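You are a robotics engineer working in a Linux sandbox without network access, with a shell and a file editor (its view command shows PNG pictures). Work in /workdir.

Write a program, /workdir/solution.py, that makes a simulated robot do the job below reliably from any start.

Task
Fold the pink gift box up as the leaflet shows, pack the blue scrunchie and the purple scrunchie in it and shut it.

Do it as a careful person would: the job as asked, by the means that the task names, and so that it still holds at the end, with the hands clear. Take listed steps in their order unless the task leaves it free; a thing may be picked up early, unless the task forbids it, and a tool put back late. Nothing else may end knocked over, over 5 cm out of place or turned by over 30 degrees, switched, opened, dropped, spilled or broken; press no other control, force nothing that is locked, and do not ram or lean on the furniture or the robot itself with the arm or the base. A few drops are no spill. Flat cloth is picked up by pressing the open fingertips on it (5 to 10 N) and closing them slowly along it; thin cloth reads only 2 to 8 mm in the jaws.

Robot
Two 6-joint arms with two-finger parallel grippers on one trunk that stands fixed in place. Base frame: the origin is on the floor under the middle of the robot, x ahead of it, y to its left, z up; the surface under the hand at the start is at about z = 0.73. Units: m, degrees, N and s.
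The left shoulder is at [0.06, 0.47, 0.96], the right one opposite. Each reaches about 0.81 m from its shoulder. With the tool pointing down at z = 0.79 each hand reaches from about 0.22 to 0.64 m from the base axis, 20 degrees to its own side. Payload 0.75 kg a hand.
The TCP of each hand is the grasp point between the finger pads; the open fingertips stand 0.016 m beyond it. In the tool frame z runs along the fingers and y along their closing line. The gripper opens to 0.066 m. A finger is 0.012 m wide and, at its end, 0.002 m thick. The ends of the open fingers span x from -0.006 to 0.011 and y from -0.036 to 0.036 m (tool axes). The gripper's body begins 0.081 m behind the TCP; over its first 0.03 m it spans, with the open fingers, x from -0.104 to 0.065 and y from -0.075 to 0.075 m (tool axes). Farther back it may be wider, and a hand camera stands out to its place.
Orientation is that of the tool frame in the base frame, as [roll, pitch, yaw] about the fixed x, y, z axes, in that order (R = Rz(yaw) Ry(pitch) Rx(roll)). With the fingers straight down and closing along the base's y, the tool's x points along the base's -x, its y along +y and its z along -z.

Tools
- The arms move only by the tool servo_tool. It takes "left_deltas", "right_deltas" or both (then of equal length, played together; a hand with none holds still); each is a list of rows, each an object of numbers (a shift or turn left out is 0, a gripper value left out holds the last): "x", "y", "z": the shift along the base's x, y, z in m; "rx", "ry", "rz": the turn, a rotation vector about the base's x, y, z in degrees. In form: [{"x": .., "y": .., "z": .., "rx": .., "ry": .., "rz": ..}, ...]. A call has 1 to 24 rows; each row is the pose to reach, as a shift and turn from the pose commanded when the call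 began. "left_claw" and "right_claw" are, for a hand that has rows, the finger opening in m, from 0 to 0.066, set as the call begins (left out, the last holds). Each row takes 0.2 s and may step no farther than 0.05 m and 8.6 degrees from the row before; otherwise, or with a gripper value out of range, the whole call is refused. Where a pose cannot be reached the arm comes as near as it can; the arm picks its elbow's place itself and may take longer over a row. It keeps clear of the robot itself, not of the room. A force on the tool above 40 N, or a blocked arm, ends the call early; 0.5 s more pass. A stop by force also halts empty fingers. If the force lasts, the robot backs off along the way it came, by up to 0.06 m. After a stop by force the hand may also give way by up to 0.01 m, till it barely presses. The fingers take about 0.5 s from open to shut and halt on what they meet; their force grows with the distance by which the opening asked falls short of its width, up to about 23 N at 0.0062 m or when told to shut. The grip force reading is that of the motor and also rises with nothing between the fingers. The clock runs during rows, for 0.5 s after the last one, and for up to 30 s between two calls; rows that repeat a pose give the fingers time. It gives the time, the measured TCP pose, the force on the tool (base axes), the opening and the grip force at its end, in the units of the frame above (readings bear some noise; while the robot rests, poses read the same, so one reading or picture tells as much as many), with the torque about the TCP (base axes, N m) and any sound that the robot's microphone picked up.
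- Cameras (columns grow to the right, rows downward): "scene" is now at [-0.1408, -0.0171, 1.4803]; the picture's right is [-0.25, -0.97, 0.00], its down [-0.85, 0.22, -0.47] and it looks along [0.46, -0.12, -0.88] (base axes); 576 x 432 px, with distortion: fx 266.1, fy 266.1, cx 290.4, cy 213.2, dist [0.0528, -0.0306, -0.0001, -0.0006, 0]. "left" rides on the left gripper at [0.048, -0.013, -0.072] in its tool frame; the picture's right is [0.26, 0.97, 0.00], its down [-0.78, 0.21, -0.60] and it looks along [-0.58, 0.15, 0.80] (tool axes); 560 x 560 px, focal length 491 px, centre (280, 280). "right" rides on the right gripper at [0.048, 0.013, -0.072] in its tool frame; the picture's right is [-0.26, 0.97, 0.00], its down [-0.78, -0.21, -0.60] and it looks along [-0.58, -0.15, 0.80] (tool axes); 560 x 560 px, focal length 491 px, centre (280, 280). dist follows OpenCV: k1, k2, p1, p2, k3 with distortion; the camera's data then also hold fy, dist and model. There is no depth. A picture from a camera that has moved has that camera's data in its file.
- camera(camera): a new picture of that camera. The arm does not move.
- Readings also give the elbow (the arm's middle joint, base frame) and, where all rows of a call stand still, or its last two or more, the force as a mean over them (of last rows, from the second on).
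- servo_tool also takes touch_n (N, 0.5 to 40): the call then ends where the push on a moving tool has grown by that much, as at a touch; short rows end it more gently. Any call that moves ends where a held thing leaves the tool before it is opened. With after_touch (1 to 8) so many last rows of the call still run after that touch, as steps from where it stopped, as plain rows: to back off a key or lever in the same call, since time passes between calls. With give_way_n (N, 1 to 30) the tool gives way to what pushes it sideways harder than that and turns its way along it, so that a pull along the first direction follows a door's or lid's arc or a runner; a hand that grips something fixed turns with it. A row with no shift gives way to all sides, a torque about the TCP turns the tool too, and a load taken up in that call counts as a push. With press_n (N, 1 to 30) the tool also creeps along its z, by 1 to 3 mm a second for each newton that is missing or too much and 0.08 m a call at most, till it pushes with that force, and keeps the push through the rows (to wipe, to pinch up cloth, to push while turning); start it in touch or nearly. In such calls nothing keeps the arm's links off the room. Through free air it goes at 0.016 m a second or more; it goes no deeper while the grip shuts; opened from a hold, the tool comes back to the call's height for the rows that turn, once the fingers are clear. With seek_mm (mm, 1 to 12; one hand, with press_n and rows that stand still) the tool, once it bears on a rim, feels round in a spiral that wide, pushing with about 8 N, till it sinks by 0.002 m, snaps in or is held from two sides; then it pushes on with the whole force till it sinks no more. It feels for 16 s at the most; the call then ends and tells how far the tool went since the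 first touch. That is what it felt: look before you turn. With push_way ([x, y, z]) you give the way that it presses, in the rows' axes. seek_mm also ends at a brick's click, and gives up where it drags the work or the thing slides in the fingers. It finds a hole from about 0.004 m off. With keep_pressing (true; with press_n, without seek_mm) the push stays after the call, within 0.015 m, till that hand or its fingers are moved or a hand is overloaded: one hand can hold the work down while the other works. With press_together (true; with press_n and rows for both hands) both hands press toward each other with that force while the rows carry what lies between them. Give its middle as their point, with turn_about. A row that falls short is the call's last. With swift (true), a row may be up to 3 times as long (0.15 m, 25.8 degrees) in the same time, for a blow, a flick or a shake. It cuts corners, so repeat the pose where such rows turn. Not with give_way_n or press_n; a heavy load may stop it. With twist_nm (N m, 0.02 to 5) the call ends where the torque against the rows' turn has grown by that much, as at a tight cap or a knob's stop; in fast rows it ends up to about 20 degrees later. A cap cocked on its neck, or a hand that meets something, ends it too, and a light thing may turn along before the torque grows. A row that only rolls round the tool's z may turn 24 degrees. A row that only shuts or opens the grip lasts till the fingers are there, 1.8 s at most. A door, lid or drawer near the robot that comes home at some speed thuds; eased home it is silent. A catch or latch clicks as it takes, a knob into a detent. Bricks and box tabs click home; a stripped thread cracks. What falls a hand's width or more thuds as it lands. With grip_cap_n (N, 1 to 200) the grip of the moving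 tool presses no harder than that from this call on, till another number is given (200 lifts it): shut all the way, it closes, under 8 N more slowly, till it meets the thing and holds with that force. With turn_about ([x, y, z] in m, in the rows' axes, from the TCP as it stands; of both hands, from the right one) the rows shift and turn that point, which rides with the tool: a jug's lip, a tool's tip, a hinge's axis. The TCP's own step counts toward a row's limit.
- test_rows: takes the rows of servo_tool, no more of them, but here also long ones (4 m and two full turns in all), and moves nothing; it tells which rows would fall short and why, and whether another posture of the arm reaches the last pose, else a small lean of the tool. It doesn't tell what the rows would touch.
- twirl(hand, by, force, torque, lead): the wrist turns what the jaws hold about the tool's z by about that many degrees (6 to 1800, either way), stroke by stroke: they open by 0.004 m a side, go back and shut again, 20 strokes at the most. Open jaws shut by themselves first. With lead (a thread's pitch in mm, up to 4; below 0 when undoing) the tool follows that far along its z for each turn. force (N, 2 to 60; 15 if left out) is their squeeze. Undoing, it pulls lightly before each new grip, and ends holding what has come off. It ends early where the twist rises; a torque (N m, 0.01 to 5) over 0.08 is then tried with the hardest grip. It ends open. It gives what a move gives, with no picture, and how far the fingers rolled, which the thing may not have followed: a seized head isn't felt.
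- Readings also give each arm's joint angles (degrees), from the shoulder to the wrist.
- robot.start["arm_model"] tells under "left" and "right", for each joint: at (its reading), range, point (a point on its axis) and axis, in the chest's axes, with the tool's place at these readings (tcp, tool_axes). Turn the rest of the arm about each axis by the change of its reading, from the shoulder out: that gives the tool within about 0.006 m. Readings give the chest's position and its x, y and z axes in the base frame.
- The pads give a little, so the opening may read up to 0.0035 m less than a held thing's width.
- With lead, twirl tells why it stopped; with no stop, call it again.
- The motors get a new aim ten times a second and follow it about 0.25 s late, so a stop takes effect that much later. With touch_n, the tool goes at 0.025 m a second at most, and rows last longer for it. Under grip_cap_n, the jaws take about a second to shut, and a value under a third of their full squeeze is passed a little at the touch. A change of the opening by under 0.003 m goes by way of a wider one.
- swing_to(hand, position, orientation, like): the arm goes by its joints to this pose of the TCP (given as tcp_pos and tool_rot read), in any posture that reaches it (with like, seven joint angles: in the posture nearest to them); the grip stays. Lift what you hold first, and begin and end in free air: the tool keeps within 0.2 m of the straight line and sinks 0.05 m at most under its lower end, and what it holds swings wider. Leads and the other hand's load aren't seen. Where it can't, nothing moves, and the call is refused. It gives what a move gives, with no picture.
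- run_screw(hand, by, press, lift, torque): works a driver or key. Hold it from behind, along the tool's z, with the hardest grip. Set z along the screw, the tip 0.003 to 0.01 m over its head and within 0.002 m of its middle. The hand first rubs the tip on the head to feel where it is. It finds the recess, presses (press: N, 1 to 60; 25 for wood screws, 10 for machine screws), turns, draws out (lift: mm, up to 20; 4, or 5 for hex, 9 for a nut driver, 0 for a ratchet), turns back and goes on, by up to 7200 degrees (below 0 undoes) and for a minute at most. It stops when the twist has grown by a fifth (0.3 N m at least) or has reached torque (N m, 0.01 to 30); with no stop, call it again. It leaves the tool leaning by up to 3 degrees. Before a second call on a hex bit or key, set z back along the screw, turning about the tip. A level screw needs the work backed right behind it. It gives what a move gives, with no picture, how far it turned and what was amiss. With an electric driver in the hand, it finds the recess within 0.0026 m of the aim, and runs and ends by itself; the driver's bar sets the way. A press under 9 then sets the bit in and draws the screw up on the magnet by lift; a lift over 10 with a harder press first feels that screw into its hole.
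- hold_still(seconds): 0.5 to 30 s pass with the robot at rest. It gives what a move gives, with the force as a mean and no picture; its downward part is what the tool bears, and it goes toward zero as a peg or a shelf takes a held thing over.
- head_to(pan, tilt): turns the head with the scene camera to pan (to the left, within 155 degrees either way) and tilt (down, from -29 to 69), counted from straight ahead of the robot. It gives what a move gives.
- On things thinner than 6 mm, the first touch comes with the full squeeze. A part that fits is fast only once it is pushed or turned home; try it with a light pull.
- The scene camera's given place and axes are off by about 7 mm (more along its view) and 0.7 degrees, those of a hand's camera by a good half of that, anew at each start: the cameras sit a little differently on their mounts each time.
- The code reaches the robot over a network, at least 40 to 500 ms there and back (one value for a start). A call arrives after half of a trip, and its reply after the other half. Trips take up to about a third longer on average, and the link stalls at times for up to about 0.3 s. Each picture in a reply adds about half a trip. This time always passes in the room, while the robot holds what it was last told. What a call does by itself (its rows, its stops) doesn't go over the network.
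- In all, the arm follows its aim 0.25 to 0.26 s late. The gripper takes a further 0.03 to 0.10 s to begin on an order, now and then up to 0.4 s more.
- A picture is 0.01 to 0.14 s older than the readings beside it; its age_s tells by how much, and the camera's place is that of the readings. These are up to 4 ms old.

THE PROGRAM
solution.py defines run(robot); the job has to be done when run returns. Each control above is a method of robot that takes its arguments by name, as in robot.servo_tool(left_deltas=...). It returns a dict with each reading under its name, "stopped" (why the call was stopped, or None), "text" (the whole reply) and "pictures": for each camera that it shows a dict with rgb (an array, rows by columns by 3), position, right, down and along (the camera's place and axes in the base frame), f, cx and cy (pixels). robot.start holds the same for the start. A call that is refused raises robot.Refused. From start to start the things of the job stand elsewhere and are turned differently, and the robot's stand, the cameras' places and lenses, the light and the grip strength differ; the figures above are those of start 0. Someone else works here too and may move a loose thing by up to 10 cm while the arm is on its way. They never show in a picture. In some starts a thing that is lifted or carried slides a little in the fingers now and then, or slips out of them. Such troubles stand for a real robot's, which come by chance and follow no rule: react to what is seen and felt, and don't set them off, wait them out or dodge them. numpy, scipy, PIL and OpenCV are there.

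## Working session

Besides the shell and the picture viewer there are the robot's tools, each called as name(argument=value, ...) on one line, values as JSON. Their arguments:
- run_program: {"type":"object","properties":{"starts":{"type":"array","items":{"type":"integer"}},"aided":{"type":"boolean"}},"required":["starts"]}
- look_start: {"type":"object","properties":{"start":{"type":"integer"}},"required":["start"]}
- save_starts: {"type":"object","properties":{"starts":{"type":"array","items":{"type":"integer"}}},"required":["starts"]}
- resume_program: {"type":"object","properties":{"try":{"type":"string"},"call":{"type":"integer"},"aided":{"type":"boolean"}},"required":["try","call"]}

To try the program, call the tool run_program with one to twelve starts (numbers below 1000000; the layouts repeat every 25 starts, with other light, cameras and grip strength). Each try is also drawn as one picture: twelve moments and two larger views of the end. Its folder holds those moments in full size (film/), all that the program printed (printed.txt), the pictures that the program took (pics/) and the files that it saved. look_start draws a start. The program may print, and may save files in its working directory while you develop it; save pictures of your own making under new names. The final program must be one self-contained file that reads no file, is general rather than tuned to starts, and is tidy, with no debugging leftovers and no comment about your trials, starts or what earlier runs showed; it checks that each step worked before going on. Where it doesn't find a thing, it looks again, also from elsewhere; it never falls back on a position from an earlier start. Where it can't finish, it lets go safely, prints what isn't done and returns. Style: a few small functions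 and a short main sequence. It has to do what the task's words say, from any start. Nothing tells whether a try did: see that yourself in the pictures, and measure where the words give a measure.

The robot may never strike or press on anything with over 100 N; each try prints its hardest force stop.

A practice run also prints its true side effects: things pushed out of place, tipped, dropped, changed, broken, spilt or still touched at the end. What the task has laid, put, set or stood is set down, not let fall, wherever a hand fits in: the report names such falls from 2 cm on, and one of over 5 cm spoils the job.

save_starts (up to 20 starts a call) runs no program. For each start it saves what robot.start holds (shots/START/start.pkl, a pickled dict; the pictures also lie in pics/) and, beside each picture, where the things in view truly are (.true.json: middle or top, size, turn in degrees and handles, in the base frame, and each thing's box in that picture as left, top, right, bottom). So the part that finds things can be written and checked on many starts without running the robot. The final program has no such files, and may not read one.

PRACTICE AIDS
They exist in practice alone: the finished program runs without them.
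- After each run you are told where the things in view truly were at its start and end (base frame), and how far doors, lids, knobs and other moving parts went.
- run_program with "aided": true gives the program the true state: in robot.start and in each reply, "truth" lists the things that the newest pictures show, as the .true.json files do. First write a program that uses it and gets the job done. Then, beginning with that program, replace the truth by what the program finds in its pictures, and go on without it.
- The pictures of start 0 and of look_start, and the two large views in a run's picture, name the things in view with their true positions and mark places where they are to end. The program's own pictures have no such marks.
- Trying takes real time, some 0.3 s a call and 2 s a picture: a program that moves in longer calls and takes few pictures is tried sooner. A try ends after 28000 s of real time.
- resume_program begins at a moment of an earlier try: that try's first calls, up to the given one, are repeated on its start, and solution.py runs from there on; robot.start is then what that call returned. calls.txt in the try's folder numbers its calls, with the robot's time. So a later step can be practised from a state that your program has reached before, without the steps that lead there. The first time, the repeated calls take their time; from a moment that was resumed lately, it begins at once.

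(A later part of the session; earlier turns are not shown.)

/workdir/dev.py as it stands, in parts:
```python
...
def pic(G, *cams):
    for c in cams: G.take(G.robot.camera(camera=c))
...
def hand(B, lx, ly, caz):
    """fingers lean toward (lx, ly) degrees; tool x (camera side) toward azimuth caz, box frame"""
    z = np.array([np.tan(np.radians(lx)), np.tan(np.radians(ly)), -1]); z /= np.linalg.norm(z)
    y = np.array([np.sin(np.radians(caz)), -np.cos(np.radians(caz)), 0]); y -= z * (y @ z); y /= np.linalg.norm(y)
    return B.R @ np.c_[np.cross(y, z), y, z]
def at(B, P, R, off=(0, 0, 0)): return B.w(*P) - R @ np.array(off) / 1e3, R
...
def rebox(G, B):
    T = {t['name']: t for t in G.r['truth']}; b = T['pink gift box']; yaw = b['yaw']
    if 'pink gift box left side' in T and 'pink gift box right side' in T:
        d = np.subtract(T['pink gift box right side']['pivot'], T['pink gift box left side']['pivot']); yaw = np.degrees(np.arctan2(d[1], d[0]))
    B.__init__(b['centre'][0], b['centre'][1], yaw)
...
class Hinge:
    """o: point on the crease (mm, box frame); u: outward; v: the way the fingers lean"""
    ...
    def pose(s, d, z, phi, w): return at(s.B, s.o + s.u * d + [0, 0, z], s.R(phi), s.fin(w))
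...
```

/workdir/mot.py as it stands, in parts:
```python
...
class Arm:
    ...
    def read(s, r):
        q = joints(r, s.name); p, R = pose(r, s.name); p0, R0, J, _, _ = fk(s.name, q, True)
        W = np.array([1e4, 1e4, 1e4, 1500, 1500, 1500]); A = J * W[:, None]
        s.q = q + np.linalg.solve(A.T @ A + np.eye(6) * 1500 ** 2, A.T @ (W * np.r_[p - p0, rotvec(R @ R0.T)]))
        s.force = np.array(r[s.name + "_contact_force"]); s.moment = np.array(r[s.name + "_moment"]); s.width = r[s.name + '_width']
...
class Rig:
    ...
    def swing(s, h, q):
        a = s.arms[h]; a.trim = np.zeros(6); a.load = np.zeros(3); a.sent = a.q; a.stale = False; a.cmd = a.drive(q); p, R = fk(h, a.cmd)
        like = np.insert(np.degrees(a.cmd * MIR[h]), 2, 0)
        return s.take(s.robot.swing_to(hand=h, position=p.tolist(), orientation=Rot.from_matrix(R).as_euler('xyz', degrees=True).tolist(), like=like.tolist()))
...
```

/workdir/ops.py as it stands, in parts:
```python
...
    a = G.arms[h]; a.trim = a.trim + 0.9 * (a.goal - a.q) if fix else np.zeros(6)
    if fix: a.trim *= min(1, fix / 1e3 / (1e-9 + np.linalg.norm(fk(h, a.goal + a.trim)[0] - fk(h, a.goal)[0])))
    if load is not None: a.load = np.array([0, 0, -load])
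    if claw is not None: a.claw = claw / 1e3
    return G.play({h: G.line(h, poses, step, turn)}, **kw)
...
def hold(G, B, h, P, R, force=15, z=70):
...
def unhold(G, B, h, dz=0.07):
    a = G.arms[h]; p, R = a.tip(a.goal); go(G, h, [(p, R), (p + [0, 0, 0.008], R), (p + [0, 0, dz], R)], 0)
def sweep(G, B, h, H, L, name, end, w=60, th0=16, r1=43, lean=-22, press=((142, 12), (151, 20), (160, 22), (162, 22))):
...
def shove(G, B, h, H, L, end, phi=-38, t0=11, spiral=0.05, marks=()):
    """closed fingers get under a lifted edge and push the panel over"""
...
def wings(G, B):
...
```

```bash
cd /workdir; cat dev.py ops.py e.py; cat b.sh l.sh v.sh; ls
```

```text
import pickle, cv2
np.set_printoptions(precision=1, suppress=True, linewidth=200)
def log(*a):
    with open('log.txt', 'a') as f: print(*a, file=f)
SHORT = {'left side':'Ls','right side':'Rs','left front ear':'Lfe','right front ear':'Rfe','left back ear':'Lbe','right back ear':'Rbe','front wall':'F','wall top':'T','inner wall':'I','back wall':'B','lid':'lid','lid flap':'flap','left lid wing':'Lw','right lid wing':'Rw'}
def tr(r):
    T = {t['name'][14:]: t for t in r.get('truth', []) if t['name'].startswith('pink')}
    b = T.get('')
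    return (('box %s %s t%s ' % (b['centre'], b['yaw'], b['tilt'])) if b else '') + ' '.join('%s=%.0f' % (SHORT[k], T[k]['now']) for k in SHORT if k in T and abs(T[k]['now']) > 1.6)
class Box:
    def __init__(s, x, y, yaw): s.o = np.array([x, y, 0.73]); s.yaw = yaw; s.R = Rz(np.radians(yaw))
    def w(s, X, Y, Z): return s.o + s.R @ np.array([X, Y, Z]) / 1e3
    def b(s, p): return s.R.T @ (p - s.o) * 1e3
    def aim(s, az, tilt, roll=0): return aim(az + s.yaw, tilt, roll)
def st(G, B, tag='', hs=()):
    log(G.calls(), tag, *['%s lag%s F%s' % (h[0], B.b(a.tip()[0]) - B.b(a.tip(a.goal)[0]), (B.R.T @ a.force).round(0)) for h, a in G.arms.items() if h[0] in hs], tr(G.r))
def pic(G, *cams):
    for c in cams: G.take(G.robot.camera(camera=c))
def setup0(robot):
    G = Rig(robot)
    G.arms['left'].off = np.radians([1.39, 0.35 - .04 * 6.5, -0.49 + .33, -3.15, 1.2, 0]); G.arms['right'].off = np.radians([0.65, -1.75 + .08 * 6.5, 1.22 + .066, 0, -2.73, 1.62])
    G.arms['left'].bias[2] = .0052; G.arms['right'].bias[2] = -.0027
    return G, Box(0.405, -0.042, 16.1)
def swing(G, h, p, R):
    a = G.arms[h]; G.swing(h, a.solve(p, R, a.q))
def hand(B, lx, ly, caz):
    """fingers lean toward (lx, ly) degrees; tool x (camera side) toward azimuth caz, box frame"""
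    z = np.array([np.tan(np.radians(lx)), np.tan(np.radians(ly)), -1]); z /= np.linalg.norm(z)
    y = np.array([np.sin(np.radians(caz)), -np.cos(np.radians(caz)), 0]); y -= z * (y @ z); y /= np.linalg.norm(y)
    return B.R @ np.c_[np.cross(y, z), y, z]
def at(B, P, R, off=(0, 0, 0)): return B.w(*P) - R @ np.array(off) / 1e3, R
def touch(G, B, h, P, R, o, lag=1.2, z0=8, tag='touch'):
    a = G.arms[h]; G.move(h, at(B, (P[0], P[1], z0 + 4), R, o)); G.move(h, at(B, (P[0], P[1], z0), R, o), step=0.002)
    zs = [B.b(a.tip()[0] + a.tip()[1] @ np.array(o) / 1e3)[2]]; z = z0
    for k in range(14):
        z -= 1.5; G.move(h, at(B, (P[0], P[1], z), R, o)); zs.append(B.b(a.tip()[0] + a.tip()[1] @ np.array(o) / 1e3)[2]); log('  ', tag, z, round(zs[-1], 1), a.force)
        if len(zs) > 2 and zs[-3] - zs[-1] < 3 - lag * 1.5: break
    return z, zs[-1]
def wp(G, B, h, o): a = G.arms[h]; return B.b(a.tip()[0] + a.tip()[1] @ np.array(o) / 1e3)
def rebox(G, B):
    T = {t['name']: t for t in G.r['truth']}; b = T['pink gift box']; yaw = b['yaw']
    if 'pink gift box left side' in T and 'pink gift box right side' in T:
        d = np.subtract(T['pink gift box right side']['pivot'], T['pink gift box left side']['pivot']); yaw = np.degrees(np.arctan2(d[1], d[0]))
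    B.__init__(b['centre'][0], b['centre'][1], yaw)
def land(G, B, h, P, R, o, z=9, lag=1.3):
    a = G.arms[h]; a.load = np.zeros(3); G.move(h, at(B, (*P, z + 6), R, o)); G.move(h, at(B, (*P, z), R, o)); ref = wp(G, B, h, o)[2] - z
    while z > -12:
        z -= 1.5; G.move(h, at(B, (*P, z), R, o)); zm = wp(G, B, h, o)[2]
        if zm - z - min(ref, 0.5) > lag: break
    log('landed', zm, 'cmd', z, a.force); return zm
def push(G, h, fz):
    a = G.arms[h]; a.load = np.array([0, 0, -fz]); G.play({h: [a.goal] * 2})
def ang(G, name): return ([t['now'] for t in G.r['truth'] if t['name'] == 'pink gift box ' + name] + [np.nan])[0]
class Hinge:
    """o: point on the crease (mm, box frame); u: outward; v: the way the fingers lean"""
    def __init__(s, B, o, u, v, lean):
        s.B = B; s.o = np.array([*o, 0.]); s.u = np.array([*u, 0.]); s.v = np.array([*v, 0.]); l = np.radians(lean)
        z = s.v * np.sin(l) - np.array([0, 0, np.cos(l)]); x = -s.v * np.cos(l) - np.array([0, 0, np.sin(l)]); y = np.cross(z, x)
        s.R0 = np.c_[x, y, z]; s.sy = np.sign(y @ s.u); s.ax = np.cross(s.u, [0, 0, 1]); s.cx = 7.5 if lean > 0 else 2.5 if lean == 0 else -2.5
    def R(s, phi): return s.B.R @ rotm(s.ax * np.radians(phi)) @ s.R0
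    def fin(s, w): return np.array([s.cx, -s.sy * w / 2, 0])
    def pose(s, d, z, phi, w): return at(s.B, s.o + s.u * d + [0, 0, z], s.R(phi), s.fin(w))
    def where(s, G, h, w): p = wp(G, s.B, h, s.fin(w)) - s.o; return np.array([p @ s.u, p @ s.v, p[2]])
def park(G, h): swing(G, h, np.array([0.33, 0.36 if h == 'left' else -0.36, 0.93]), aim(-30 if h == 'left' else 30, 10))
def rehold(G, B, h, P, R, force=15):
    a = G.arms[h]; a.claw = 0; swing(G, h, *at(B, (*P, 6), R, (2.5, 0, 0))); hold(G, B, h, P, R, force, 9)
def state(G, h, H, name):
    a = G.arms[h]; return '%.1f/w%.1f/g%.0f/F%.0f/%s' % (ang(G, name), a.width * 1e3, G.r[h + '_grip_force'], a.force[2], H.where(G, h, a.width * 1e3))
def both(G, moves, **kw):
    P = {h: G.line(h, m) for h, m in moves.items()}; n = max(map(len, P.values()))
    for h in P:
        Q = np.array([G.arms[h].goal] + P[h]); t = np.linspace(0, len(Q) - 1, n + 1)[1:]
        P[h] = list(np.array([np.interp(t, np.arange(len(Q)), Q[:, j]) for j in range(6)]).T)
    return G.play(P, **kw)
sn = lambda t: np.sin(np.radians(t)); cs = lambda t: np.cos(np.radians(t))
def go(G, h, poses, load=None, claw=None, turn=4, step=0.02, fix=0, **kw):
    a = G.arms[h]; a.trim = a.trim + 0.9 * (a.goal - a.q) if fix else np.zeros(6)
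    if fix: a.trim *= min(1, fix / 1e3 / (1e-9 + np.linalg.norm(fk(h, a.goal + a.trim)[0] - fk(h, a.goal)[0])))
    if load is not None: a.load = np.array([0, 0, -load])
    if claw is not None: a.claw = claw / 1e3
    return G.play({h: G.line(h, poses, step, turn)}, **kw)
def level(G, h, H, d, w):
    a = G.arms[h]; e = []
    for phi, dd, z, ww in ((2, d, 3, w), (-8, d + w + 4, 0, -w)):
        go(G, h, [H.pose(dd, z + 7, phi, ww)], 0, w, grip_cap_n=200); go(G, h, [H.pose(dd, z, phi, ww)] * 2, 6); e.append(H.where(G, h, ww)[2] - z)
        a.bias[2] -= e[-1] / 1e3; go(G, h, [H.pose(dd, z + 7, phi, ww)], 0)
    a.bias[2] += e[1] / 1e3; log('  level', np.array(e))
    return np.degrees((e[1] - 3) / w)
def crimp(G, B, h, H, L, name, tops=(14, 24, 33), cap=9, P=18, gap=5):
    a = G.arms[h]; w0 = min(66, L + 22); d = L + gap - w0; go(G, h, [H.pose(d, 70, 0, w0)], 0, w0); pl = level(G, h, H, d, w0)
    for dz in (-0.4, -1.2, 0.4):
        p0 = pl + np.degrees(dz / w0)
        go(G, h, [H.pose(d, 10, p0, w0)], 0, w0, grip_cap_n=200); go(G, h, [H.pose(d, 3, p0, w0)] * 2, 6)
        go(G, h, [H.pose(d, 3, p0, w0 - gap - 1)] * 3, 9, w0 - 20, grip_cap_n=cap); log(' shut', state(G, h, H, name))
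        go(G, h, [H.pose(d, 3, p0 + t, w0 - gap - 2) for t in np.arange(0.4, 3.3, 0.4)], P); log(' ease', state(G, h, H, name))
        for phi in tops:
            go(G, h, [H.pose(d, 3 + 0.06 * phi, phi, a.width * 1e3)], claw=w0 - 26 if phi > 20 else None, turn=3); log(' crimp', phi, state(G, h, H, name))
            ok = a.width > a.claw + 0.002
            if not ok: break
        go(G, h, [H.pose(d, 3 + 0.06 * phi, phi, a.width * 1e3)], 2)
        go(G, h, [H.pose(d, 9, phi, w0 - 6), H.pose(d, 11, phi, w0), H.pose(d, 12, 3, w0)], 0, w0, grip_cap_n=200)
        if ok or phi > 20: break
    st(G, B, 'crimped')
def hold(G, B, h, P, R, force=15, z=70):
    o = (2.5, 0, 0); go(G, h, [at(B, (*P, z), R, o), at(B, (*P, 9), R, o)], 0, 0); go(G, h, [at(B, (*P, 3), R, o)]); go(G, h, [at(B, (*P, 3), R, o)] * 2, force); st(G, B, 'hold', h[0])
def unhold(G, B, h, dz=0.07):
    a = G.arms[h]; p, R = a.tip(a.goal); go(G, h, [(p, R), (p + [0, 0, 0.008], R), (p + [0, 0, dz], R)], 0)
def sweep(G, B, h, H, L, name, end, w=60, th0=16, r1=43, lean=-22, press=((142, 12), (151, 20), (160, 22), (162, 22))):
    a = G.arms[h]
    def P(t, bite=0):
        if t <= 90: return H.pose(L * cs(t) + 1.5 * sn(t) - bite, max(3.5, 1.5 + L * sn(t) - np.interp(t, [40, 90], [15, 11])), -4, -w)
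        r = np.interp(t, [90, 125], [L - 11, r1]); return H.pose(r * cs(t) + 1.5 * sn(t), 1.5 + r * sn(t) - 1.5 * cs(t), np.interp(t, [90, 130], [-4, lean]), -w)
    p, R = P(th0, -8); go(G, h, [(p + [0, 0, 0.008], R), (p, R)], 0, w)
    go(G, h, [P(t, 3 if t < 50 else 0) for t in np.linspace(th0, end, 14)], step=0.01); st(G, B, ' sweep', h[0])
    for t, f in press:
        a.load = B.R @ (-H.u * sn(t) + np.array([0, 0, cs(t)])) * f; ok = go(G, h, [P(t)] * 2, fix=8 * (t > 150)); u, _, z = H.where(G, h, -w)
        st(G, B, ' press %d at %.0f r%.0f' % (t, np.degrees(np.arctan2(z - 1.5, u)), np.hypot(u, z - 1.5)), h[0])
        if not ok: break
    p, R = P(70, -12); go(G, h, [P(t) for t in np.linspace(t, 70, 9)] + [(p, R), (p + [0, 0, 0.045], R)], 0); st(G, B, ' rest')
def carry(G, B, h, H, x, y, yaw):
    go(G, h, [H.pose(5, 75, 0, 0), H.pose(5, 20, 0, 0)], 0, 50); go(G, h, [H.pose(0, 20, 0, 0)] * 4, 0, 0, grip_cap_n=200)
    P = []; b0 = np.array([*B.o[:2], B.yaw])
    for t in np.linspace(0, 1, 9): B.__init__(*(b0 * (1 - t) + np.array([x, y, yaw]) * t)); P.append(H.pose(0, 22, 0, 0))
    go(G, h, P + [H.pose(0, 20, 0, 0)]); st(G, B, 'carried', h[0]); go(G, h, [H.pose(5, 20, 0, 0)] * 3, 0, 50); go(G, h, [H.pose(5, 75, 0, 0)])
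def grab(G, B, h, sx, Y, lean, z, d=4):
    H = Hinge(B, (sx * 86.5, Y), (sx, 0), (0, -np.sign(Y)), lean)
    go(G, h, [H.pose(d, 80, 0, 0), H.pose(d, z, 0, 0)], 0, 52); go(G, h, [H.pose(0, z, 0, 0)] * 4, 0, 0, grip_cap_n=200); st(G, B, 'grab w%.1f' % (G.arms[h].width * 1e3), h[0]); return H
def drop(G, h, H, z): go(G, h, [H.pose(4, z, 0, 0)] * 3 + [H.pose(4, 80, 0, 0)], 0, 52)
def ear(G, B, h, sx, sy, R, end):
    def P(e, z=32, s=34): return at(B, (sx * (86.5 - s * sn(e)), sy * (60.7 + s * cs(e)), z), R, (2.5, 0, 0))
    go(G, h, [P(-72, 75), P(-72)], 0, 0)
    go(G, h, [P(e) for e in np.linspace(-55, end, 15)]); st(G, B, ' ear')
    go(G, h, [P(e) for e in np.linspace(end, 50, 5)[1:]] + [P(50, 80)])
def E(t): return np.array([cs(t), sn(t)])
def shove(G, B, h, H, L, end, phi=-38, t0=11, spiral=0.05, marks=()):
    """closed fingers get under a lifted edge and push the panel over"""
    a = G.arms[h]; sl = 90 + phi + 11
    def P(t, back=0):
        n = E(t - 90) * 1.5 + [0, 1.5]
        if t < sl:
            e = L * E(t) + n; p = e - min(12, (e[1] - 4) / sn(sl)) * E(sl)
        else: p = (L - 12 - (t - sl) * spiral) * E(t) + n
        p = p - 2 * E(90 + sl - 11) + [back, 0]
        return H.pose(p[0], max(3.5, p[1]), phi, 0)
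    p, R = P(t0, 8); go(G, h, [(p + [0, 0, 0.02], R), (p, R)], 0, 0); t = t0
    for m in (*marks, end): go(G, h, [P(x) for x in np.linspace(t, m, 2 + int(abs(m - t) / 10))], step=0.01); t = m; st(G, B, ' shove %d' % m, h[0])
    p, R = P(70, 12); go(G, h, [P(x) for x in np.linspace(end, 70, 6)] + [(p, R), (p + [0, 0, 0.04], R)]); st(G, B, ' rest')
def lift(G, B, h, X, top=46):
    H = Hinge(B, (X, -64.1), (0, -1), (1, 0), -5)
    go(G, h, [H.pose(55, 75, 0, 0), H.pose(55, 32, 0, 0)], 0, 50); go(G, h, [H.pose(53, 32, 0, 0)] * 4, 0, 0); st(G, B, ' pinched %.1f' % (G.arms[h].width * 1e3), h[0])
    def P(f): phi = f * 0.55; u, z = 48.8 * E(f) + 7 * E(f + 5) + 29 * E(93 + phi) + [0, 1.5]; return H.pose(u, z, phi, 0)
    go(G, h, [P(f) for f in np.linspace(0, top, 7)]); st(G, B, ' lifted', h[0]); go(G, h, [P(f) for f in np.linspace(top, 22, 3)])
    p, R = P(22); go(G, h, [(p, R)] * 2 + [(p + [0, 0, 0.05], R)], 0, 60); st(G, B, ' rest')
def roll(G, B, h, X, lean, du=-2):
    H = Hinge(B, (X, -64.1 - du), (0, -1), (1, 0), lean); a = G.arms[h]; w = 66
    def P(f):
        r = np.interp(f, [20, 50, 90], [48, 42, 39]); u, z = r * E(f) + 1.5 * E(f - 90) + [0, 1.5]
        return H.pose(u, z - np.interp(f, [20, 50], [9, 0]), np.interp(f, [20, 50], [-40, -45]), -w)
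    go(G, h, [H.pose(68, 60, -30, -w), H.pose(64, 8, -40, -w)], 0, w)
    for fs in ((20, 30, 40, 50), (60, 70), (80, 90), (90,)): go(G, h, [P(f) for f in fs], step=0.01, fix=10 * (fs[0] > 20)); st(G, B, ' raise %d' % fs[-1], h[0])
    pic(G, h)
    for z, phi, w in ((39, -45, 58), (35, -38, 52), (27.7, -30, 48), (23.4, -22, 40.5), (20.3, -13, 31), (18.4, -6, 23.4), (15.8, -2, 16), (14, 0, 0)):
        go(G, h, [H.pose(1.5, z, phi, -max(w, 10))] * 2, 0, w, fix=6); st(G, B, ' down %d w%.1f g%.0f %s' % (w, a.width * 1e3, G.r[h + '_grip_force'], 'click' in G.r['text']), h[0])
        if w in (40.5,): pic(G, h)
    pic(G, h); go(G, h, [H.pose(1.5, 12, 0, -10)] * 3, 15); st(G, B, ' push w%.1f %s' % (a.width * 1e3, 'click' in G.r['text']), h[0]); log('MARK', G.calls())
    seat(G, B, H)
def seat(G, B, H, h='right', k='left', Y=-64):
    a = G.arms[h]; p, R0 = a.tip(); go(G, h, [(p, R0)] * 2, 0); unhold(G, B, k); R = hand(B, 8, -25, 270); o = (2.5, 0, 0); rebox(G, B)
    go(G, k, [at(B, (-45, Y, 75), R, o), at(B, (-45, Y, 60), R, o)]); go(G, k, [at(B, (-45, Y, 52), R, o)] * 2); pic(G, k); go(G, k, [at(B, (-45, Y, 54), R, o)] * 2, 12); st(G, B, ' ridge %s' % ('click' in G.r['text']), 'lr')
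    go(G, h, [(p, R0)] * 2, 0, 7); st(G, B, ' ease w%.1f g%.0f %s' % (a.width * 1e3, G.r[h + '_grip_force'], 'click' in G.r['text']), 'lr')
    for f in (18, 24, 28): go(G, k, [at(B, (-45, Y + 1, 52), R, o)] * 2, f); st(G, B, ' ridge w%.1f %s' % (a.width * 1e3, 'click' in G.r['text']), 'lr')
    pic(G, k); go(G, h, [(p, R0)] * 2, 0, 30); st(G, B, ' let go %s' % ('click' in G.r['text'])); unhold(G, B, k, 0.04); st(G, B); go(G, h, [H.pose(1.5, 90, 0, -10)]); pic(G, h, k, 'scene'); st(G, B)

def wings(G, B):
    h, k = 'left', 'right'; RR = hand(B, 0, 40, 180)
    H = Hinge(B, (-82, 195), (-1, 0), (0, -1), 14); swing(G, h, *H.pose(0, 80, 0, 0)); swing(G, k, *at(B, (0, 120, 80), RR)); hold(G, B, k, (0, 138), RR)
    for sx in (-1, 1):
        H = Hinge(B, (sx * 82, 195), (sx, 0), (0, -1), 14); go(G, h, [H.pose(0, 80, 0, 0)])
        crimp(G, B, h, H, 40.6, ('left' if sx < 0 else 'right') + ' lid wing', P=18 if sx < 0 else 22); sweep(G, B, h, H, 40.6, '', 160, w=50, r1=32, press=((170, 4), (180, 8))); rebox(G, B)
    H = Hinge(B, (0, 231.1), (0, 1), (1, 0), 4); swing(G, h, *H.pose(20, 80, 0, 0))
    crimp(G, B, h, H, 39.3, 'lid flap'); go(G, h, [H.pose(0, 50, 0, 0), H.pose(50, 50, -38, 0)]); unhold(G, B, k, 0.015); hold(G, B, k, (0, 172), RR, z=18)
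    shove(G, B, h, H, 39.3, 178, t0=14, spiral=0, marks=(100, 150)); unhold(G, B, k); pic(G, 'scene')
def sides(G, B):
    h = 'right'; RL = lambda: hand(B, 0, -38, 180)
    H = Hinge(B, (-86.5, -42), (-1, 0), (0, 1), 12); swing(G, h, *H.pose(0, 70, 0, 0)); swing(G, 'left', *at(B, (0, 80, 70), RL())); hold(G, B, 'left', (0, 55), RL())
    crimp(G, B, h, H, 49, 'left side'); sweep(G, B, h, H, 49, 'left side', 135); unhold(G, B, 'left'); park(G, 'left'); pic(G, 'scene'); rebox(G, B)
    carry(G, B, h, Hinge(B, (-86.5, -20), (-1, 0), (0, 1), 5), 0.38, -0.04, 0); pic(G, 'scene'); st(G, B); rebox(G, B)
    H = Hinge(B, (86.5, -42), (1, 0), (0, 1), 12); go(G, h, [H.pose(0, 75, 0, 0)]); swing(G, 'left', *at(B, (0, 80, 70), RL())); hold(G, B, 'left', (0, 55), RL())
    crimp(G, B, h, H, 49, 'right side', P=23); sweep(G, B, h, H, 49, 'right side', 135); unhold(G, B, 'left', 0.08)
def ears(G, B):
    for sy, w, k, Y, z, end in ((-1, 'right', 'left', 45, 15, 143), (1, 'left', 'right', -22, 24, 128)):
        for sx in (1, -1):
            R = hand(B, 10 * (sx > 0), -sy * 32, 180); swing(G, w, *at(B, (sx * 115, sy * 80, 85), R))
            if sx == 1 and sy == 1: swing(G, k, *Hinge(B, (sx * 86.5, Y), (sx, 0), (0, sy), 37).pose(5, 80, 0, 0))
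            H = grab(G, B, k, sx, Y, 37, z); ear(G, B, w, sx, sy, R, end); drop(G, k, H, z); pic(G, 'scene'); st(G, B); rebox(G, B)
def front(G, B):
    h = 'right'; RL = hand(B, 0, -38, 180); H = Hinge(B, (0, -112.9), (0, -1), (1, 0), 4)
    swing(G, h, *H.pose(0, 90, 0, 0)); swing(G, 'left', *at(B, (0, 100, 80), RL)); hold(G, B, 'left', (0, 90), RL)
    crimp(G, B, h, H, 53.8, 'inner wall', gap=4); HI = Hinge(B, (15, -119.9), (0, -1), (1, 0), -5)
    go(G, h, [H.pose(0, 50, 0, 0), HI.pose(60, 50, -38, 0)]); unhold(G, B, 'left', 0.02); go(G, 'left', [at(B, (0, -40, 25), RL)]); hold(G, B, 'left', (0, -80), RL, z=20)
    shove(G, B, h, HI, 46.8, 168, marks=(100, 150)); unhold(G, B, 'left', 0.012); go(G, 'left', [at(B, (0, -40, 25), RL)]); hold(G, B, 'left', (-18, 12), hand(B, 0, -42, 180), z=20); pic(G, 'scene'); log('MARK', G.calls())
    lift(G, B, h, 22); roll(G, B, h, 52, -8)
def run(robot):
    G, B = setup0(robot); B = Box(0.376, -0.038, -4.1)
    for a in G.arms.values(): a.claw = 0; a.stale = True
    wings(G, B)
cat kin.py mot.py dev.py ops.py e.py > solution.py; python3 mock.py
cat $(ls -d runs/* | tail -1)/log.txt | sed -e 's/box \[0\.//; s/, 0\.73[0-9]\]//; s/ t0 / /; s/  */ /g' "$@"
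D=$(ls -d runs/* | tail -1); sed -e "s/ Lbe=[0-9]*//; s/ Rbe=[0-9]*//" $D/log.txt; rm -f tmp/a.png; python3 mont.py tmp/a.png ${1:-4} ${2:-0.7} -r $(ls $D/pics/*.png | grep -v /000_)
an1.py
an2.py
an3.py
an4.py
an5.py
b.sh
ba.py
ba2.py
body.py
dev.py
e.py
e_027.py
e_030.py
e_main.py
flat.py
kin.py
l.sh
lib0.py
mock.py
mont.py
mot.py
ops.py
pics
rect0.py
runs
shots
solution.py
start0
tips.py
tmp
v.sh
```

```bash
cd /workdir; cat mock.py body.py; cat mont.py; ls runs | tail -5; ls runs/038_start0 runs/038_start0/pics; tail -5 runs/038_start0/calls.txt
```

```text
import sys, pickle, json, os, numpy as np, runpy
exec(open('kin.py').read()); exec(open('body.py').read())
CLEAR = True; SEEN = set()
class Mock:
    class Refused(Exception): pass
    def __init__(s, k=0):
        s.start = pickle.load(open('shots/%d/start.pkl' % k, 'rb')); s.truth = json.load(open('shots/%d/pics/000_scene.true.json' % k))
        if not isinstance(s.truth, list): s.truth = s.truth['things']
        s.start['truth'] = s.truth; s.P = {h: pose(s.start, h) for h in SH}; s.q = {h: joints(s.start, h) for h in SH}; s.w = {h: .066 for h in SH}; s.n = 0; s.capped = False
    def reply(s):
        s.n += 1; r = dict(stopped=None, text='', truth=s.truth, pictures={}, t=s.n)
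        if s.n > 3000: raise SystemExit('too many calls')
        for h in SH:
            p, R = s.P[h]; p = p.copy(); p[2] += max(0, 0.732 - (p + R[:, 2] * .019)[2])
            q = ik(h, p, R, s.q[h])
            if q is None: print('MOCK out of reach', h, p); q = s.q[h]
            s.q[h] = q
            r.update({h + '_tcp_pos': p.tolist(), h + '_tool_rot': Rot.from_matrix(R).as_euler('xyz', degrees=True).tolist(), h + '_contact_force': [0, 0, 0], h + '_moment': [0, 0, 0], h + '_width': s.w[h] if s.w[h] or not s.capped else .055, h + '_grip_force': 0., h + '_joint angles': np.insert(np.degrees(q * MIR[h]), 2, 0).tolist()})
        return r
    def servo_tool(s, **k):
        hs = [h for h in SH if h + '_deltas' in k]; P0 = dict(s.P); msg = {}; worst = (99, '')
        assert len({len(k[h + '_deltas']) for h in hs}) == 1 and 1 <= len(k[hs[0] + '_deltas']) <= 24
        if 'grip_cap_n' in k: s.capped = k['grip_cap_n'] < 100
        for h in hs:
            if h + '_claw' in k: assert 0 <= k[h + '_claw'] <= .066; s.w[h] = k[h + '_claw']
        for i in range(len(k[hs[0] + '_deltas'])):
            for h in hs:
                r = k[h + '_deltas'][i]; p0, R0 = P0[h]; pp, Rp = s.P[h]
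                p = p0 + [r.get(c, 0) for c in 'xyz']; R = Rot.from_rotvec([r.get(c, 0) for c in ('rx', 'ry', 'rz')], degrees=True).as_matrix() @ R0
                if np.linalg.norm(p - pp) > .05 or Rot.from_matrix(R @ Rp.T).magnitude() > np.radians(8.6): raise s.Refused('row %d too long' % i)
                q = ik(h, p, R, s.q[h])
                if q is None: msg[h] = 'out of reach %s' % p
                else:
                    d = np.degrees(q)
                    if abs(d[4]) < 17 or d[4] > 122 or d[4] < -102 or abs(d[5]) > 170 or abs(d[3]) > 170 or d[1] > 67 or d[2] < 25: msg[h] = 'joints %s' % d.round()
                    s.q[h] = q
                s.P[h] = p, R
            if CLEAR:
                qq = {}
                for h in SH:
                    p, R = s.P[h]; p = p.copy(); p[2] += max(0, 0.732 - (p + R[:, 2] * .019)[2]); q = ik(h, p, R, s.q[h]); qq[h] = s.q[h] if q is None else q
                worst = min(worst, clear(qq, s.w))
        if worst[0] < 12: msg['c'] = '%.0f mm %s' % worst
        key = (s.where().split('>go')[0], tuple(msg))
        if msg and key not in SEEN: SEEN.add(key); print('MOCK', key[0], msg)
        return s.reply()
    def where(s):
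        import traceback
        return '>'.join('%s:%d' % (f.name, f.lineno) for f in traceback.extract_stack() if f.filename.endswith('solution.py') and f.name not in ('play', 'move'))
    def swing_to(s, hand, position, orientation, like=None):
        s.P[hand] = np.array(position), Rot.from_euler('xyz', orientation, degrees=True).as_matrix()
        q1 = np.radians(np.array(like)[[0, 1, 3, 4, 5, 6]]) * MIR[hand]; q0 = s.q[hand]; worst = (99, '')
        for t in np.linspace(0, 1, 8): s.q[hand] = q0 + (q1 - q0) * t; worst = min(worst, clear(s.q, s.w))
        if worst[0] < 12: print('MOCK swing', s.where(), worst)
        return s.reply()
    def hold_still(s, seconds): return s.reply()
    def head_to(s, pan, tilt): return s.reply()
    def camera(s, camera): return dict(stopped=None, text='', truth=s.truth, pictures={camera: s.start['pictures'][camera]})
src = os.path.abspath('solution.py'); m = Mock(int(sys.argv[1]) if len(sys.argv) > 1 else 0); os.makedirs('tmp/mock', exist_ok=True); os.chdir('tmp/mock')
if os.path.exists('log.txt'): os.remove('log.txt')
ns = runpy.run_path(src); ns['run'].__globals__['rebox'] = lambda G, B: None; ns['run'](m); print('mock ok', m.n, 'calls')
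from scipy.spatial import cKDTree
def _box(x0,x1,y0,y1,z0,z1,st=7):
    g=np.array(np.meshgrid(*[np.linspace(a,b,int(abs(b-a)/st)+2) for a,b in((x0,x1),(y0,y1),(z0,z1))],indexing='ij')); m=np.ones(g.shape[1:],bool); m[1:-1,1:-1,1:-1]=False
    return g[:,m].T
PARTS={'rail':_box(-22,22,-75,75,-95,-130),'cube':_box(30,65,-22,22,-85,-110),'block':_box(-104,-55,-23,23,-100,-146),'stalk':_box(-60,-20,-15,15,-125,-160),'motor':_box(-25,25,-30,30,-130,-230)}
def fingers(w):
    P=[]
    for z in np.arange(0,96,4.):
        x0=-2.5-min(z,75)*.13; x1=7.5+min(z,64)*.43; t=2+z*.2
        for s in(-1,1): P+=[(x,s*(w/2+y),-z) for x in np.linspace(x0,x1,5) for y in(0,t)]
    return np.array(P)
def cloud(h,q,w):
    p,R,J,e,wr=fk(h,q,True); p=p+R[:,2]*.019
    C={k:p+v@R.T/1e3 for k,v in PARTS.items()}; C['finger']=p+fingers(w*1e3)@R.T/1e3
    d=(e-wr)/np.linalg.norm(e-wr); u=np.cross(d,[0,0,1]); u/=np.linalg.norm(u); v=np.cross(d,u)
    C['fore']=np.array([wr+d*t+.03*(u*np.cos(a)+v*np.sin(a)) for t in np.arange(-.02,.3,.012) for a in np.arange(0,6.28,.4)])
    return C
def clear(q,w):
    C={h:cloud(h,q[h],w[h]) for h in q}; out=[]
    names=list(C['left']); T=cKDTree(np.vstack(list(C['left'].values()))); lab=np.concatenate([[k]*len(v) for k,v in C['left'].items()])
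    for k,v in C['right'].items():
        d,i=T.query(v,distance_upper_bound=.03); j=d.argmin()
        if np.isfinite(d[j]): out.append((d[j]*1e3,'R %s - L %s'%(k,lab[i[j]])))
    for h in C:
        for k,v in C[h].items():
            if k!='finger': out.append(((v[:,2].min()-.733)*1e3,h+' '+k+' table'))
            out.append((np.hypot(np.maximum(v[:,0]-.175,0),np.maximum(v[:,2]-.835,0)).min()*1e3,h+' '+k+' plate'))
    return min(out)
import sys, numpy as np
from PIL import Image, ImageDraw
def mont(files, out, cols=3, rot=False, scale=1.0):
    ims=[Image.open(f).convert('RGB') for f in files]
    if rot: ims=[i.rotate(180) if 'scene' not in f and 'film' not in f else i for i,f in zip(ims,files)]
    ims=[i.resize((int(i.width*scale),int(i.height*scale)),Image.LANCZOS) for i in ims]
    w=max(i.width for i in ims); h=max(i.height for i in ims)
    rows=(len(ims)+cols-1)//cols
    M=Image.new('RGB',(w*min(cols,len(ims)),h*rows))
    for k,(i,f) in enumerate(zip(ims,files)):
        ImageDraw.Draw(i).text((4,4),f.split('/')[-1],fill=(255,255,0))
        M.paste(i,(k%cols*w,k//cols*h))
    M.save(out)
if __name__=='__main__':
    a=sys.argv[1:]
    rot='-r' in a; a=[x for x in a if x!='-r']
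    mont(a[3:],a[0],int(a[1]),rot,float(a[2]))
034_start0
035_start0
036_start0
037_start0
038_start0
runs/038_start0:
calls.txt
film
film.png
log.txt
pics
printed.txt
solution.py

runs/038_start0/pics:
205_left.json
205_left.png
212_left.json
212_left.png
216_right.json
216_right.png
217_left.json
217_left.png
218_scene.json
218_scene.png
178 278.3 s servo_tool
179 279.7 s servo_tool
180 279.8 s camera
181 279.9 s camera
182 280.1 s camera
```

```bash
cd /workdir; sh b.sh; ls runs/038_start0/film; cat runs/038_start0/log.txt
```

```text
MOCK run:344>wings:317>crimp:228>level:223 {'left': 'joints [-53.  22. 126. -11.  14.  56.]'}
MOCK run:344>wings:317>crimp:228>level:224 {'left': 'joints [-53.  22. 125. -11.  14.  56.]'}
MOCK run:344>wings:317>crimp:231 {'left': 'joints [-51.  27. 123. -18.  17.  65.]'}
MOCK run:344>wings:317>crimp:232 {'left': 'joints [-51.  27. 123. -17.  16.  64.]'}
MOCK run:344>wings:317>sweep:252 {'left': 'joints [-51.  26. 122.  41.   7.  11.]'}
MOCK run:344>wings:317>sweep:254 {'left': 'joints [-50.  27. 123.  44.   6.   8.]'}
MOCK run:344>wings:317>sweep:257 {'left': 'joints [-49.  23. 120.  -0.  16.  51.]'}
MOCK run:344>wings:317>crimp:235 {'c': '1 mm R rail - L block'}
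MOCK run:344>wings:317>crimp:238 {'c': '2 mm R rail - L block'}
MOCK run:344>wings:319>crimp:235 {'c': '5 mm R rail - L rail'}
MOCK run:344>wings:319>crimp:238 {'c': '2 mm R rail - L rail'}
MOCK run:344>wings:319>crimp:239 {'c': '4 mm R rail - L rail'}
mock ok 113 calls
00_257s.png
01_257s.png
02_272s.png
03_272s.png
04_272s.png
05_272s.png
06_280s.png
07_280s.png
08_280s.png
09_280s.png
10_280s.png
11_280s.png
8  ridge False l lag[-0.2  0.2  0.6] F[ 1.  1. 13.] r lag[ 0.7 -0.9 -0.9] F[ 4.  3. -2.] box [0.376, -0.038, 0.732] -4.0 t0 Ls=90 Rs=90 Lbe=65 F=90 T=60 I=120
9  ease w8.8 g6 False l lag[-0.5  0.6  0.2] F[ 2. -1. 14.] r lag[ 0.5 -2.  -1.1] F[-6. -6. -3.] box [0.376, -0.038, 0.732] -4.0 t0 Ls=90 Rs=90 Lbe=65 F=90 T=60 I=119
10  ridge w8.8 False l lag[-0.7 -0.2  2. ] F[ 2. -2. 18.] r lag[ 0.5 -1.8 -1.3] F[ 3.  3. -0.] box [0.376, -0.038, 0.731] -4.0 t0 Ls=90 Rs=90 Lbe=65 F=90 T=61 I=118
11  ridge w9.0 False l lag[-1.1  2.2  0.7] F[-3.  7. 23.] r lag[ 0.4 -1.7 -1.4] F[3. 3. 0.] box [0.376, -0.038, 0.731] -4.0 t0 Ls=90 Rs=90 Lbe=65 F=90 T=67 I=113
12  ridge w9.1 False l lag[-1.   2.6 -0.3] F[ 5. -8. 26.] r lag[ 0.5 -1.5 -1.5] F[ 3.  3. -1.] box [0.376, -0.038, 0.731] -4.0 t0 Ls=90 Rs=90 Lbe=65 F=90 T=76 I=104
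14  let go True box [0.376, -0.038, 0.731] -4.0 t0 Ls=90 Rs=90 Lfe=90 Lbe=65 F=90 T=82 I=98
15  box [0.376, -0.038, 0.731] -4.0 t0 Ls=90 Rs=90 Lfe=90 Lbe=65 F=90 T=82 I=97
19  box [0.376, -0.038, 0.731] -4.0 t0 Ls=90 Rs=90 Lbe=65 F=90 T=82 I=97
```

```bash
cd /workdir; python3 mont.py tmp/a.png 2 1.0 runs/038_start0/film/11_280s.png start0/pics/000_scene.png runs/038_start0/pics/218_scene.png runs/038_start0/pics/217_left.png; ls pics
```

```text
(no output)
```

View /workdir/tmp/a.png

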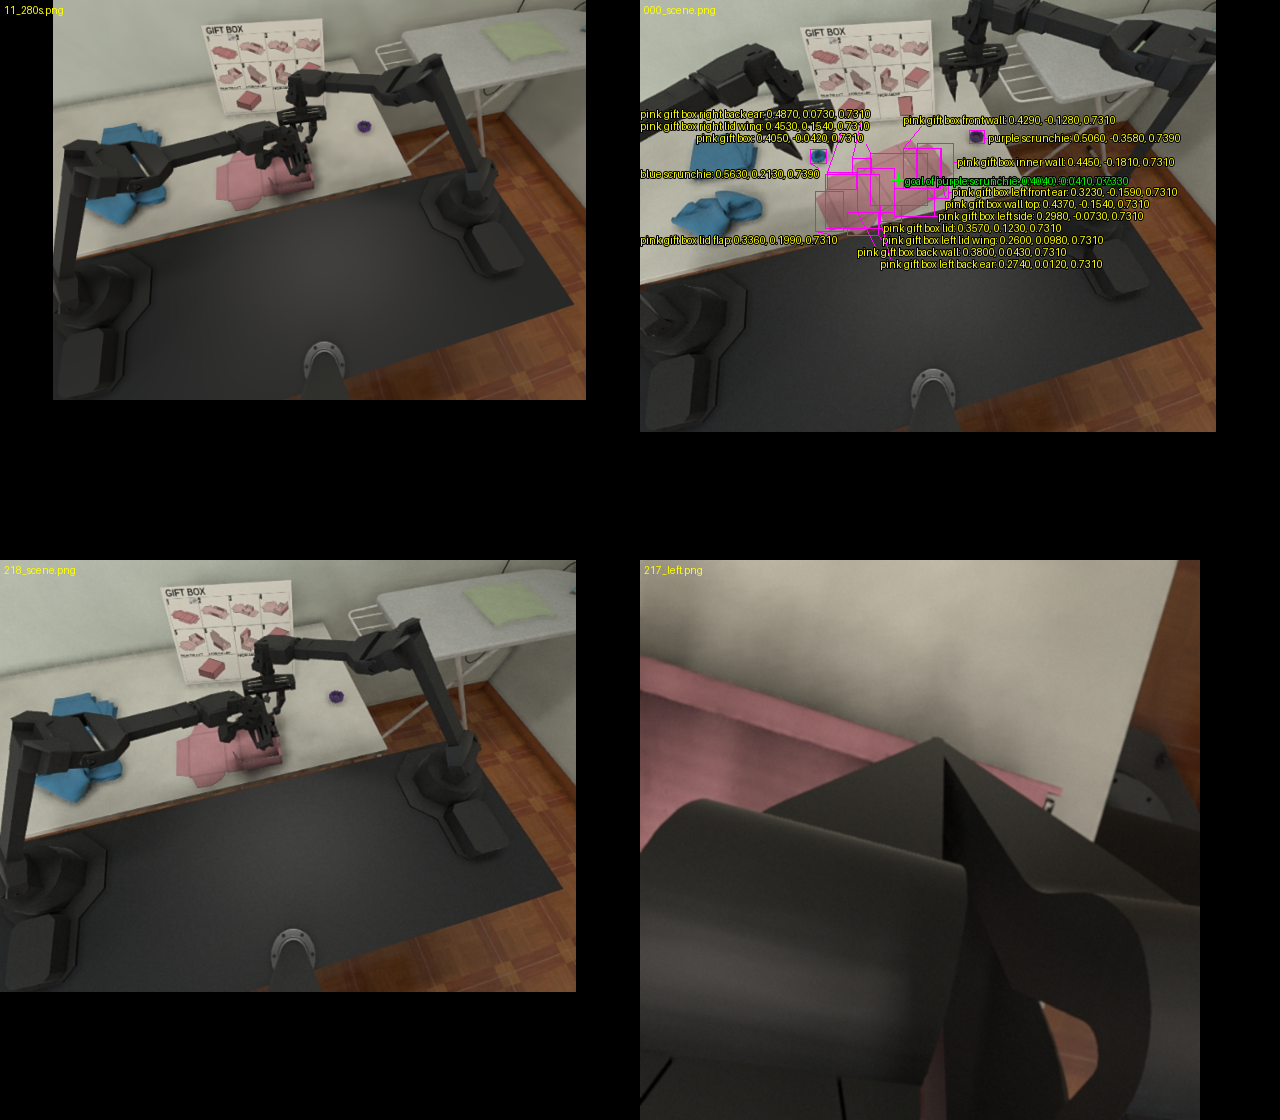

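```bash
cd /workdir; python3 - <<'E'
s=open('ops.py').read()
i=s.index('def wings')
s=s[:i]+'''def wings(G, B):
    h, k = 'left', 'right'; RR = hand(B, 0, 40, 180)
    H = Hinge(B, (-82, 195), (-1, 0), (0, 1), -3); swing(G, h, *H.pose(0, 80, 0, 0)); swing(G, k, *at(B, (0, 120, 80), RR)); hold(G, B, k, (0, 138), RR)
    for sx in (-1, 1):
        H = Hinge(B, (sx * 82, 195), (sx, 0), (0, 1), -3); go(G, h, [H.pose(0, 80, 0, 0)])
        crimp(G, B, h, H, 40.6, ('left' if sx < 0 else 'right') + ' lid wing', P=18 if sx < 0 else 22); sweep(G, B, h, H, 40.6, '', 160, w=50, r1=32, press=((170, 4), (180, 8))); rebox(G, B)
    H = Hinge(B, (0, 231.1), (0, 1), (1, 0), 4); swing(G, h, *H.pose(20, 80, 0, 0)); unhold(G, B, k, 0.015); hold(G, B, k, (0, 100), RR, z=18)
    crimp(G, B, h, H, 39.3, 'lid flap'); go(G, h, [H.pose(0, 50, 0, 0), H.pose(50, 50, -38, 0)]); unhold(G, B, k, 0.015); hold(G, B, k, (0, 172), RR, z=18)
    shove(G, B, h, H, 39.3, 178, t0=14, spiral=0, marks=(100, 150)); unhold(G, B, k); pic(G, 'scene')
'''
open('ops.py','w').write(s)
E
sh b.sh
```

```text
MOCK run:344>wings:317>sweep:252 {'left': 'joints [ -55.   28.  116.   42.   22. -173.]'}
MOCK run:344>wings:317>sweep:254 {'left': 'joints [ -55.   29.  117.   43.   22. -174.]'}
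MOCK run:344>wings:317>sweep:257 {'left': 'joints [ -56.   24.  118.   41.   24. -172.]'}
MOCK run:344>wings:317>crimp:238 {'c': '10 mm R rail - L cube'}
mock ok 117 calls
```

```bash
cd /workdir; python3 - <<'E'
s=open('ops.py').read()
i=s.index('def wings')
s=s[:i]+'''def wings(G, B):
    h, k = 'left', 'right'; RR = hand(B, 0, 42, 180)
    for sx in (-1, 1):
        H = Hinge(B, (sx * 82, 195), (sx, 0), (0, sx), -3 * sx); swing(G, h, *H.pose(0, 80, 0, 0))
        if sx < 0: swing(G, k, *at(B, (0, 120, 80), RR)); hold(G, B, k, (0, 134), RR)
        crimp(G, B, h, H, 40.6, ('left' if sx < 0 else 'right') + ' lid wing', P=18 if sx < 0 else 22); sweep(G, B, h, H, 40.6, '', 160, w=50, r1=32, press=((170, 4), (180, 8))); rebox(G, B)
    H = Hinge(B, (0, 231.1), (0, 1), (1, 0), 4); swing(G, h, *H.pose(20, 80, 0, 0)); unhold(G, B, k, 0.015); hold(G, B, k, (0, 100), RR, z=18)
    crimp(G, B, h, H, 39.3, 'lid flap'); go(G, h, [H.pose(0, 50, 0, 0), H.pose(50, 50, -38, 0)]); unhold(G, B, k, 0.015); hold(G, B, k, (0, 172), RR, z=18)
    shove(G, B, h, H, 39.3, 178, t0=14, spiral=0, marks=(100, 150)); unhold(G, B, k); pic(G, 'scene')
'''
open('ops.py','w').write(s)
E
sh b.sh
```

```text
MOCK run:344>wings:317>crimp:235 {'c': '11 mm R cube - L block'}
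MOCK run:344>wings:317>crimp:238 {'c': '12 mm R rail - L block'}
mock ok 116 calls
```

resume_program(try="runs/038_start0", call=182, aided=true)

```text
start 0: the program crashed; ended at 280 s after 1 calls; force stops 0; side effects: none; picture: runs/039_start0/film.png
truly, at the start (base frame, m): pink gift box middle [0.405, -0.042, 0.731], turned 16.0 degrees; blue scrunchie middle [0.563, 0.213, 0.739], turned -127.0 degrees; pink gift box inside top [0.404, -0.041, 0.733], turned 16.0 degrees; purple scrunchie middle [0.506, -0.358, 0.739], turned -65.0 degrees; pink gift box lid middle [0.357, 0.123, 0.731], turned to -0.0 degrees (shut 90.0, open 0.0); pink gift box lid flap middle [0.336, 0.199, 0.731], turned to 0.0 degrees (shut 90.0, open 0.0); pink gift box left lid wing middle [0.26, 0.098, 0.731], turned to 0.0 degrees (shut 90.0, open 0.0); pink gift box back wall middle [0.38, 0.043, 0.731], turned to -0.0 degrees (shut 90.0, open 0.0); pink gift box inner wall middle [0.445, -0.181, 0.731], turned to -0.0 degrees (shut 90.0, open 0.0); pink gift box right lid wing middle [0.453, 0.154, 0.731], turned to 0.0 degrees (shut 90.0, open 0.0); pink gift box wall top middle [0.437, -0.154, 0.731], turned to -0.0 degrees (shut 90.0, open 0.0); pink gift box left back ear middle [0.274, 0.012, 0.731], turned to 0.0 degrees (shut 90.0, open 0.0); pink gift box left front ear middle [0.323, -0.159, 0.731], turned to -0.0 degrees (shut 90.0, open 0.0); pink gift box front wall middle [0.429, -0.128, 0.731], turned to -0.0 degrees (shut 90.0, open 0.0); pink gift box right back ear middle [0.487, 0.073, 0.731], turned to 0.0 degrees (shut 90.0, open 0.0); pink gift box left side middle [0.298, -0.073, 0.731], turned to -0.0 degrees (shut 90.0,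 open 0.0)
truly, at the end (base frame, m): pink gift box middle [0.376, -0.038, 0.731], turned -4.0 degrees; purple scrunchie middle [0.506, -0.358, 0.739], turned -65.0 degrees; pink gift box wall top middle [0.372, -0.099, 0.781], turned to 82.3 degrees (shut 90.0, open 0.0); pink gift box inner wall middle [0.372, -0.095, 0.757], turned to 96.8 degrees (shut 90.0, open 0.0); pink gift box front wall middle [0.371, -0.102, 0.756], turned to 89.5 degrees (shut 90.0, open 0.0); pink gift box left side middle [0.29, -0.032, 0.756], turned to 90.3 degrees (shut 90.0, open 0.0); pink gift box right side middle [0.462, -0.044, 0.756], turned to 90.3 degrees (shut 90.0, open 0.0); pink gift box left back ear middle [0.32, 0.038, 0.756], turned to 65.1 degrees (shut 90.0, open 0.0); pink gift box back wall middle [0.382, 0.05, 0.731], turned to 0.0 degrees (shut 90.0, open 0.0); pink gift box lid middle [0.389, 0.134, 0.731], turned to -0.0 degrees (shut 90.0, open 0.0); pink gift box left lid wing middle [0.289, 0.144, 0.732], turned to 0.1 degrees (shut 90.0, open 0.0); pink gift box right lid wing middle [0.489, 0.129, 0.732], turned to 0.0 degrees (shut 90.0, open 0.0); pink gift box lid flap middle [0.394, 0.212, 0.732], turned to 0.0 degrees (shut 90.0, open 0.0); leaflet middle [0.777, -0.047, 0.863], turned -99.0 degrees
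truly, parts that move: pink gift box lid turns from 90 (shut) to 0 (open) degrees: -0 at the start, -0.1 to -0 on the way, -0 at the end; pink gift box lid flap turns from 90 (shut) to 0 (open) degrees: 0 at the start, 0 to 0 on the way, 0 at the end; pink gift box left lid wing turns from 90 (shut) to 0 (open) degrees: 0 at the start, 0 to 0.1 on the way, 0.1 at the end; pink gift box back wall turns from 90 (shut) to 0 (open) degrees: -0 at the start, -0.5 to 0.1 on the way, 0 at the end; pink gift box inner wall turns from 90 (shut) to 0 (open) degrees: -0 at the start, -0 to 127 on the way, 96.8 at the end; pink gift box right lid wing turns from 90 (shut) to 0 (open) degrees: 0 at the start, 0 to 0 on the way, 0 at the end; pink gift box wall top turns from 90 (shut) to 0 (open) degrees: -0 at the start, -0 to 82.5 on the way, 82.3 at the end; pink gift box left back ear turns from 90 (shut) to 0 (open) degrees: 0 at the start, 0 to 65.1 on the way, 65.1 at the end
Traceback (most recent call last):
  File "solution.py", line 344, in run
    wings(G, B)
    ~~~~~^^^^^^
  File "solution.py", line 315, in wings
    H = Hinge(B, (sx * 82, 195), (sx, 0), (0, sx), -3 * sx); swing(G, h, *H.pose(0, 80, 0, 0))
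                                                             ~~~~~^^^^^^^^^^^^^^^^^^^^^^^^^^^^
  File "solution.py", line 163, in swing
    a = G.arms[h]; G.swing(h, a.solve(p, R, a.q))
                   ~~~~~~~^^^^^^^^^^^^^^^^^^^^^^^
  File "solution.py", line 90, in swing
    return s.take(s.robot.swing_to(hand=h, position=p.tolist(), orientation=Rot.from_matrix(R).as_euler('xyz', degrees=True).tolist(), like=like.tolist()))
                  ~~~~~~~~~~~~~~~~^^^^^^^^^^^^^^^^^^^^^^^^^^^^^^^^^^^^^^^^^^^^^^^^^^^^^^^^^^^^^^^^^^^^^^^^^^^^^^^^^^^^^^^^^^^^^^^^^^^^^^^^^^^^^^^^^^^^^^^^
Refused: it found no way there; nothing moved
```

```bash
cd /workdir; python3 - <<'E'
s=open('e.py').read()
s=s.replace("    wings(G, B)\n","    go(G, 'left', [at(B, (-30, 100, 110), hand(B, 8, -25, 270))]); wings(G, B)\n")
open('e.py','w').write(s)
E
sh b.sh
```

```text
MOCK run:344>wings:317>crimp:235 {'c': '11 mm R cube - L block'}
MOCK run:344>wings:317>crimp:238 {'c': '12 mm R rail - L block'}
mock ok 118 calls
```

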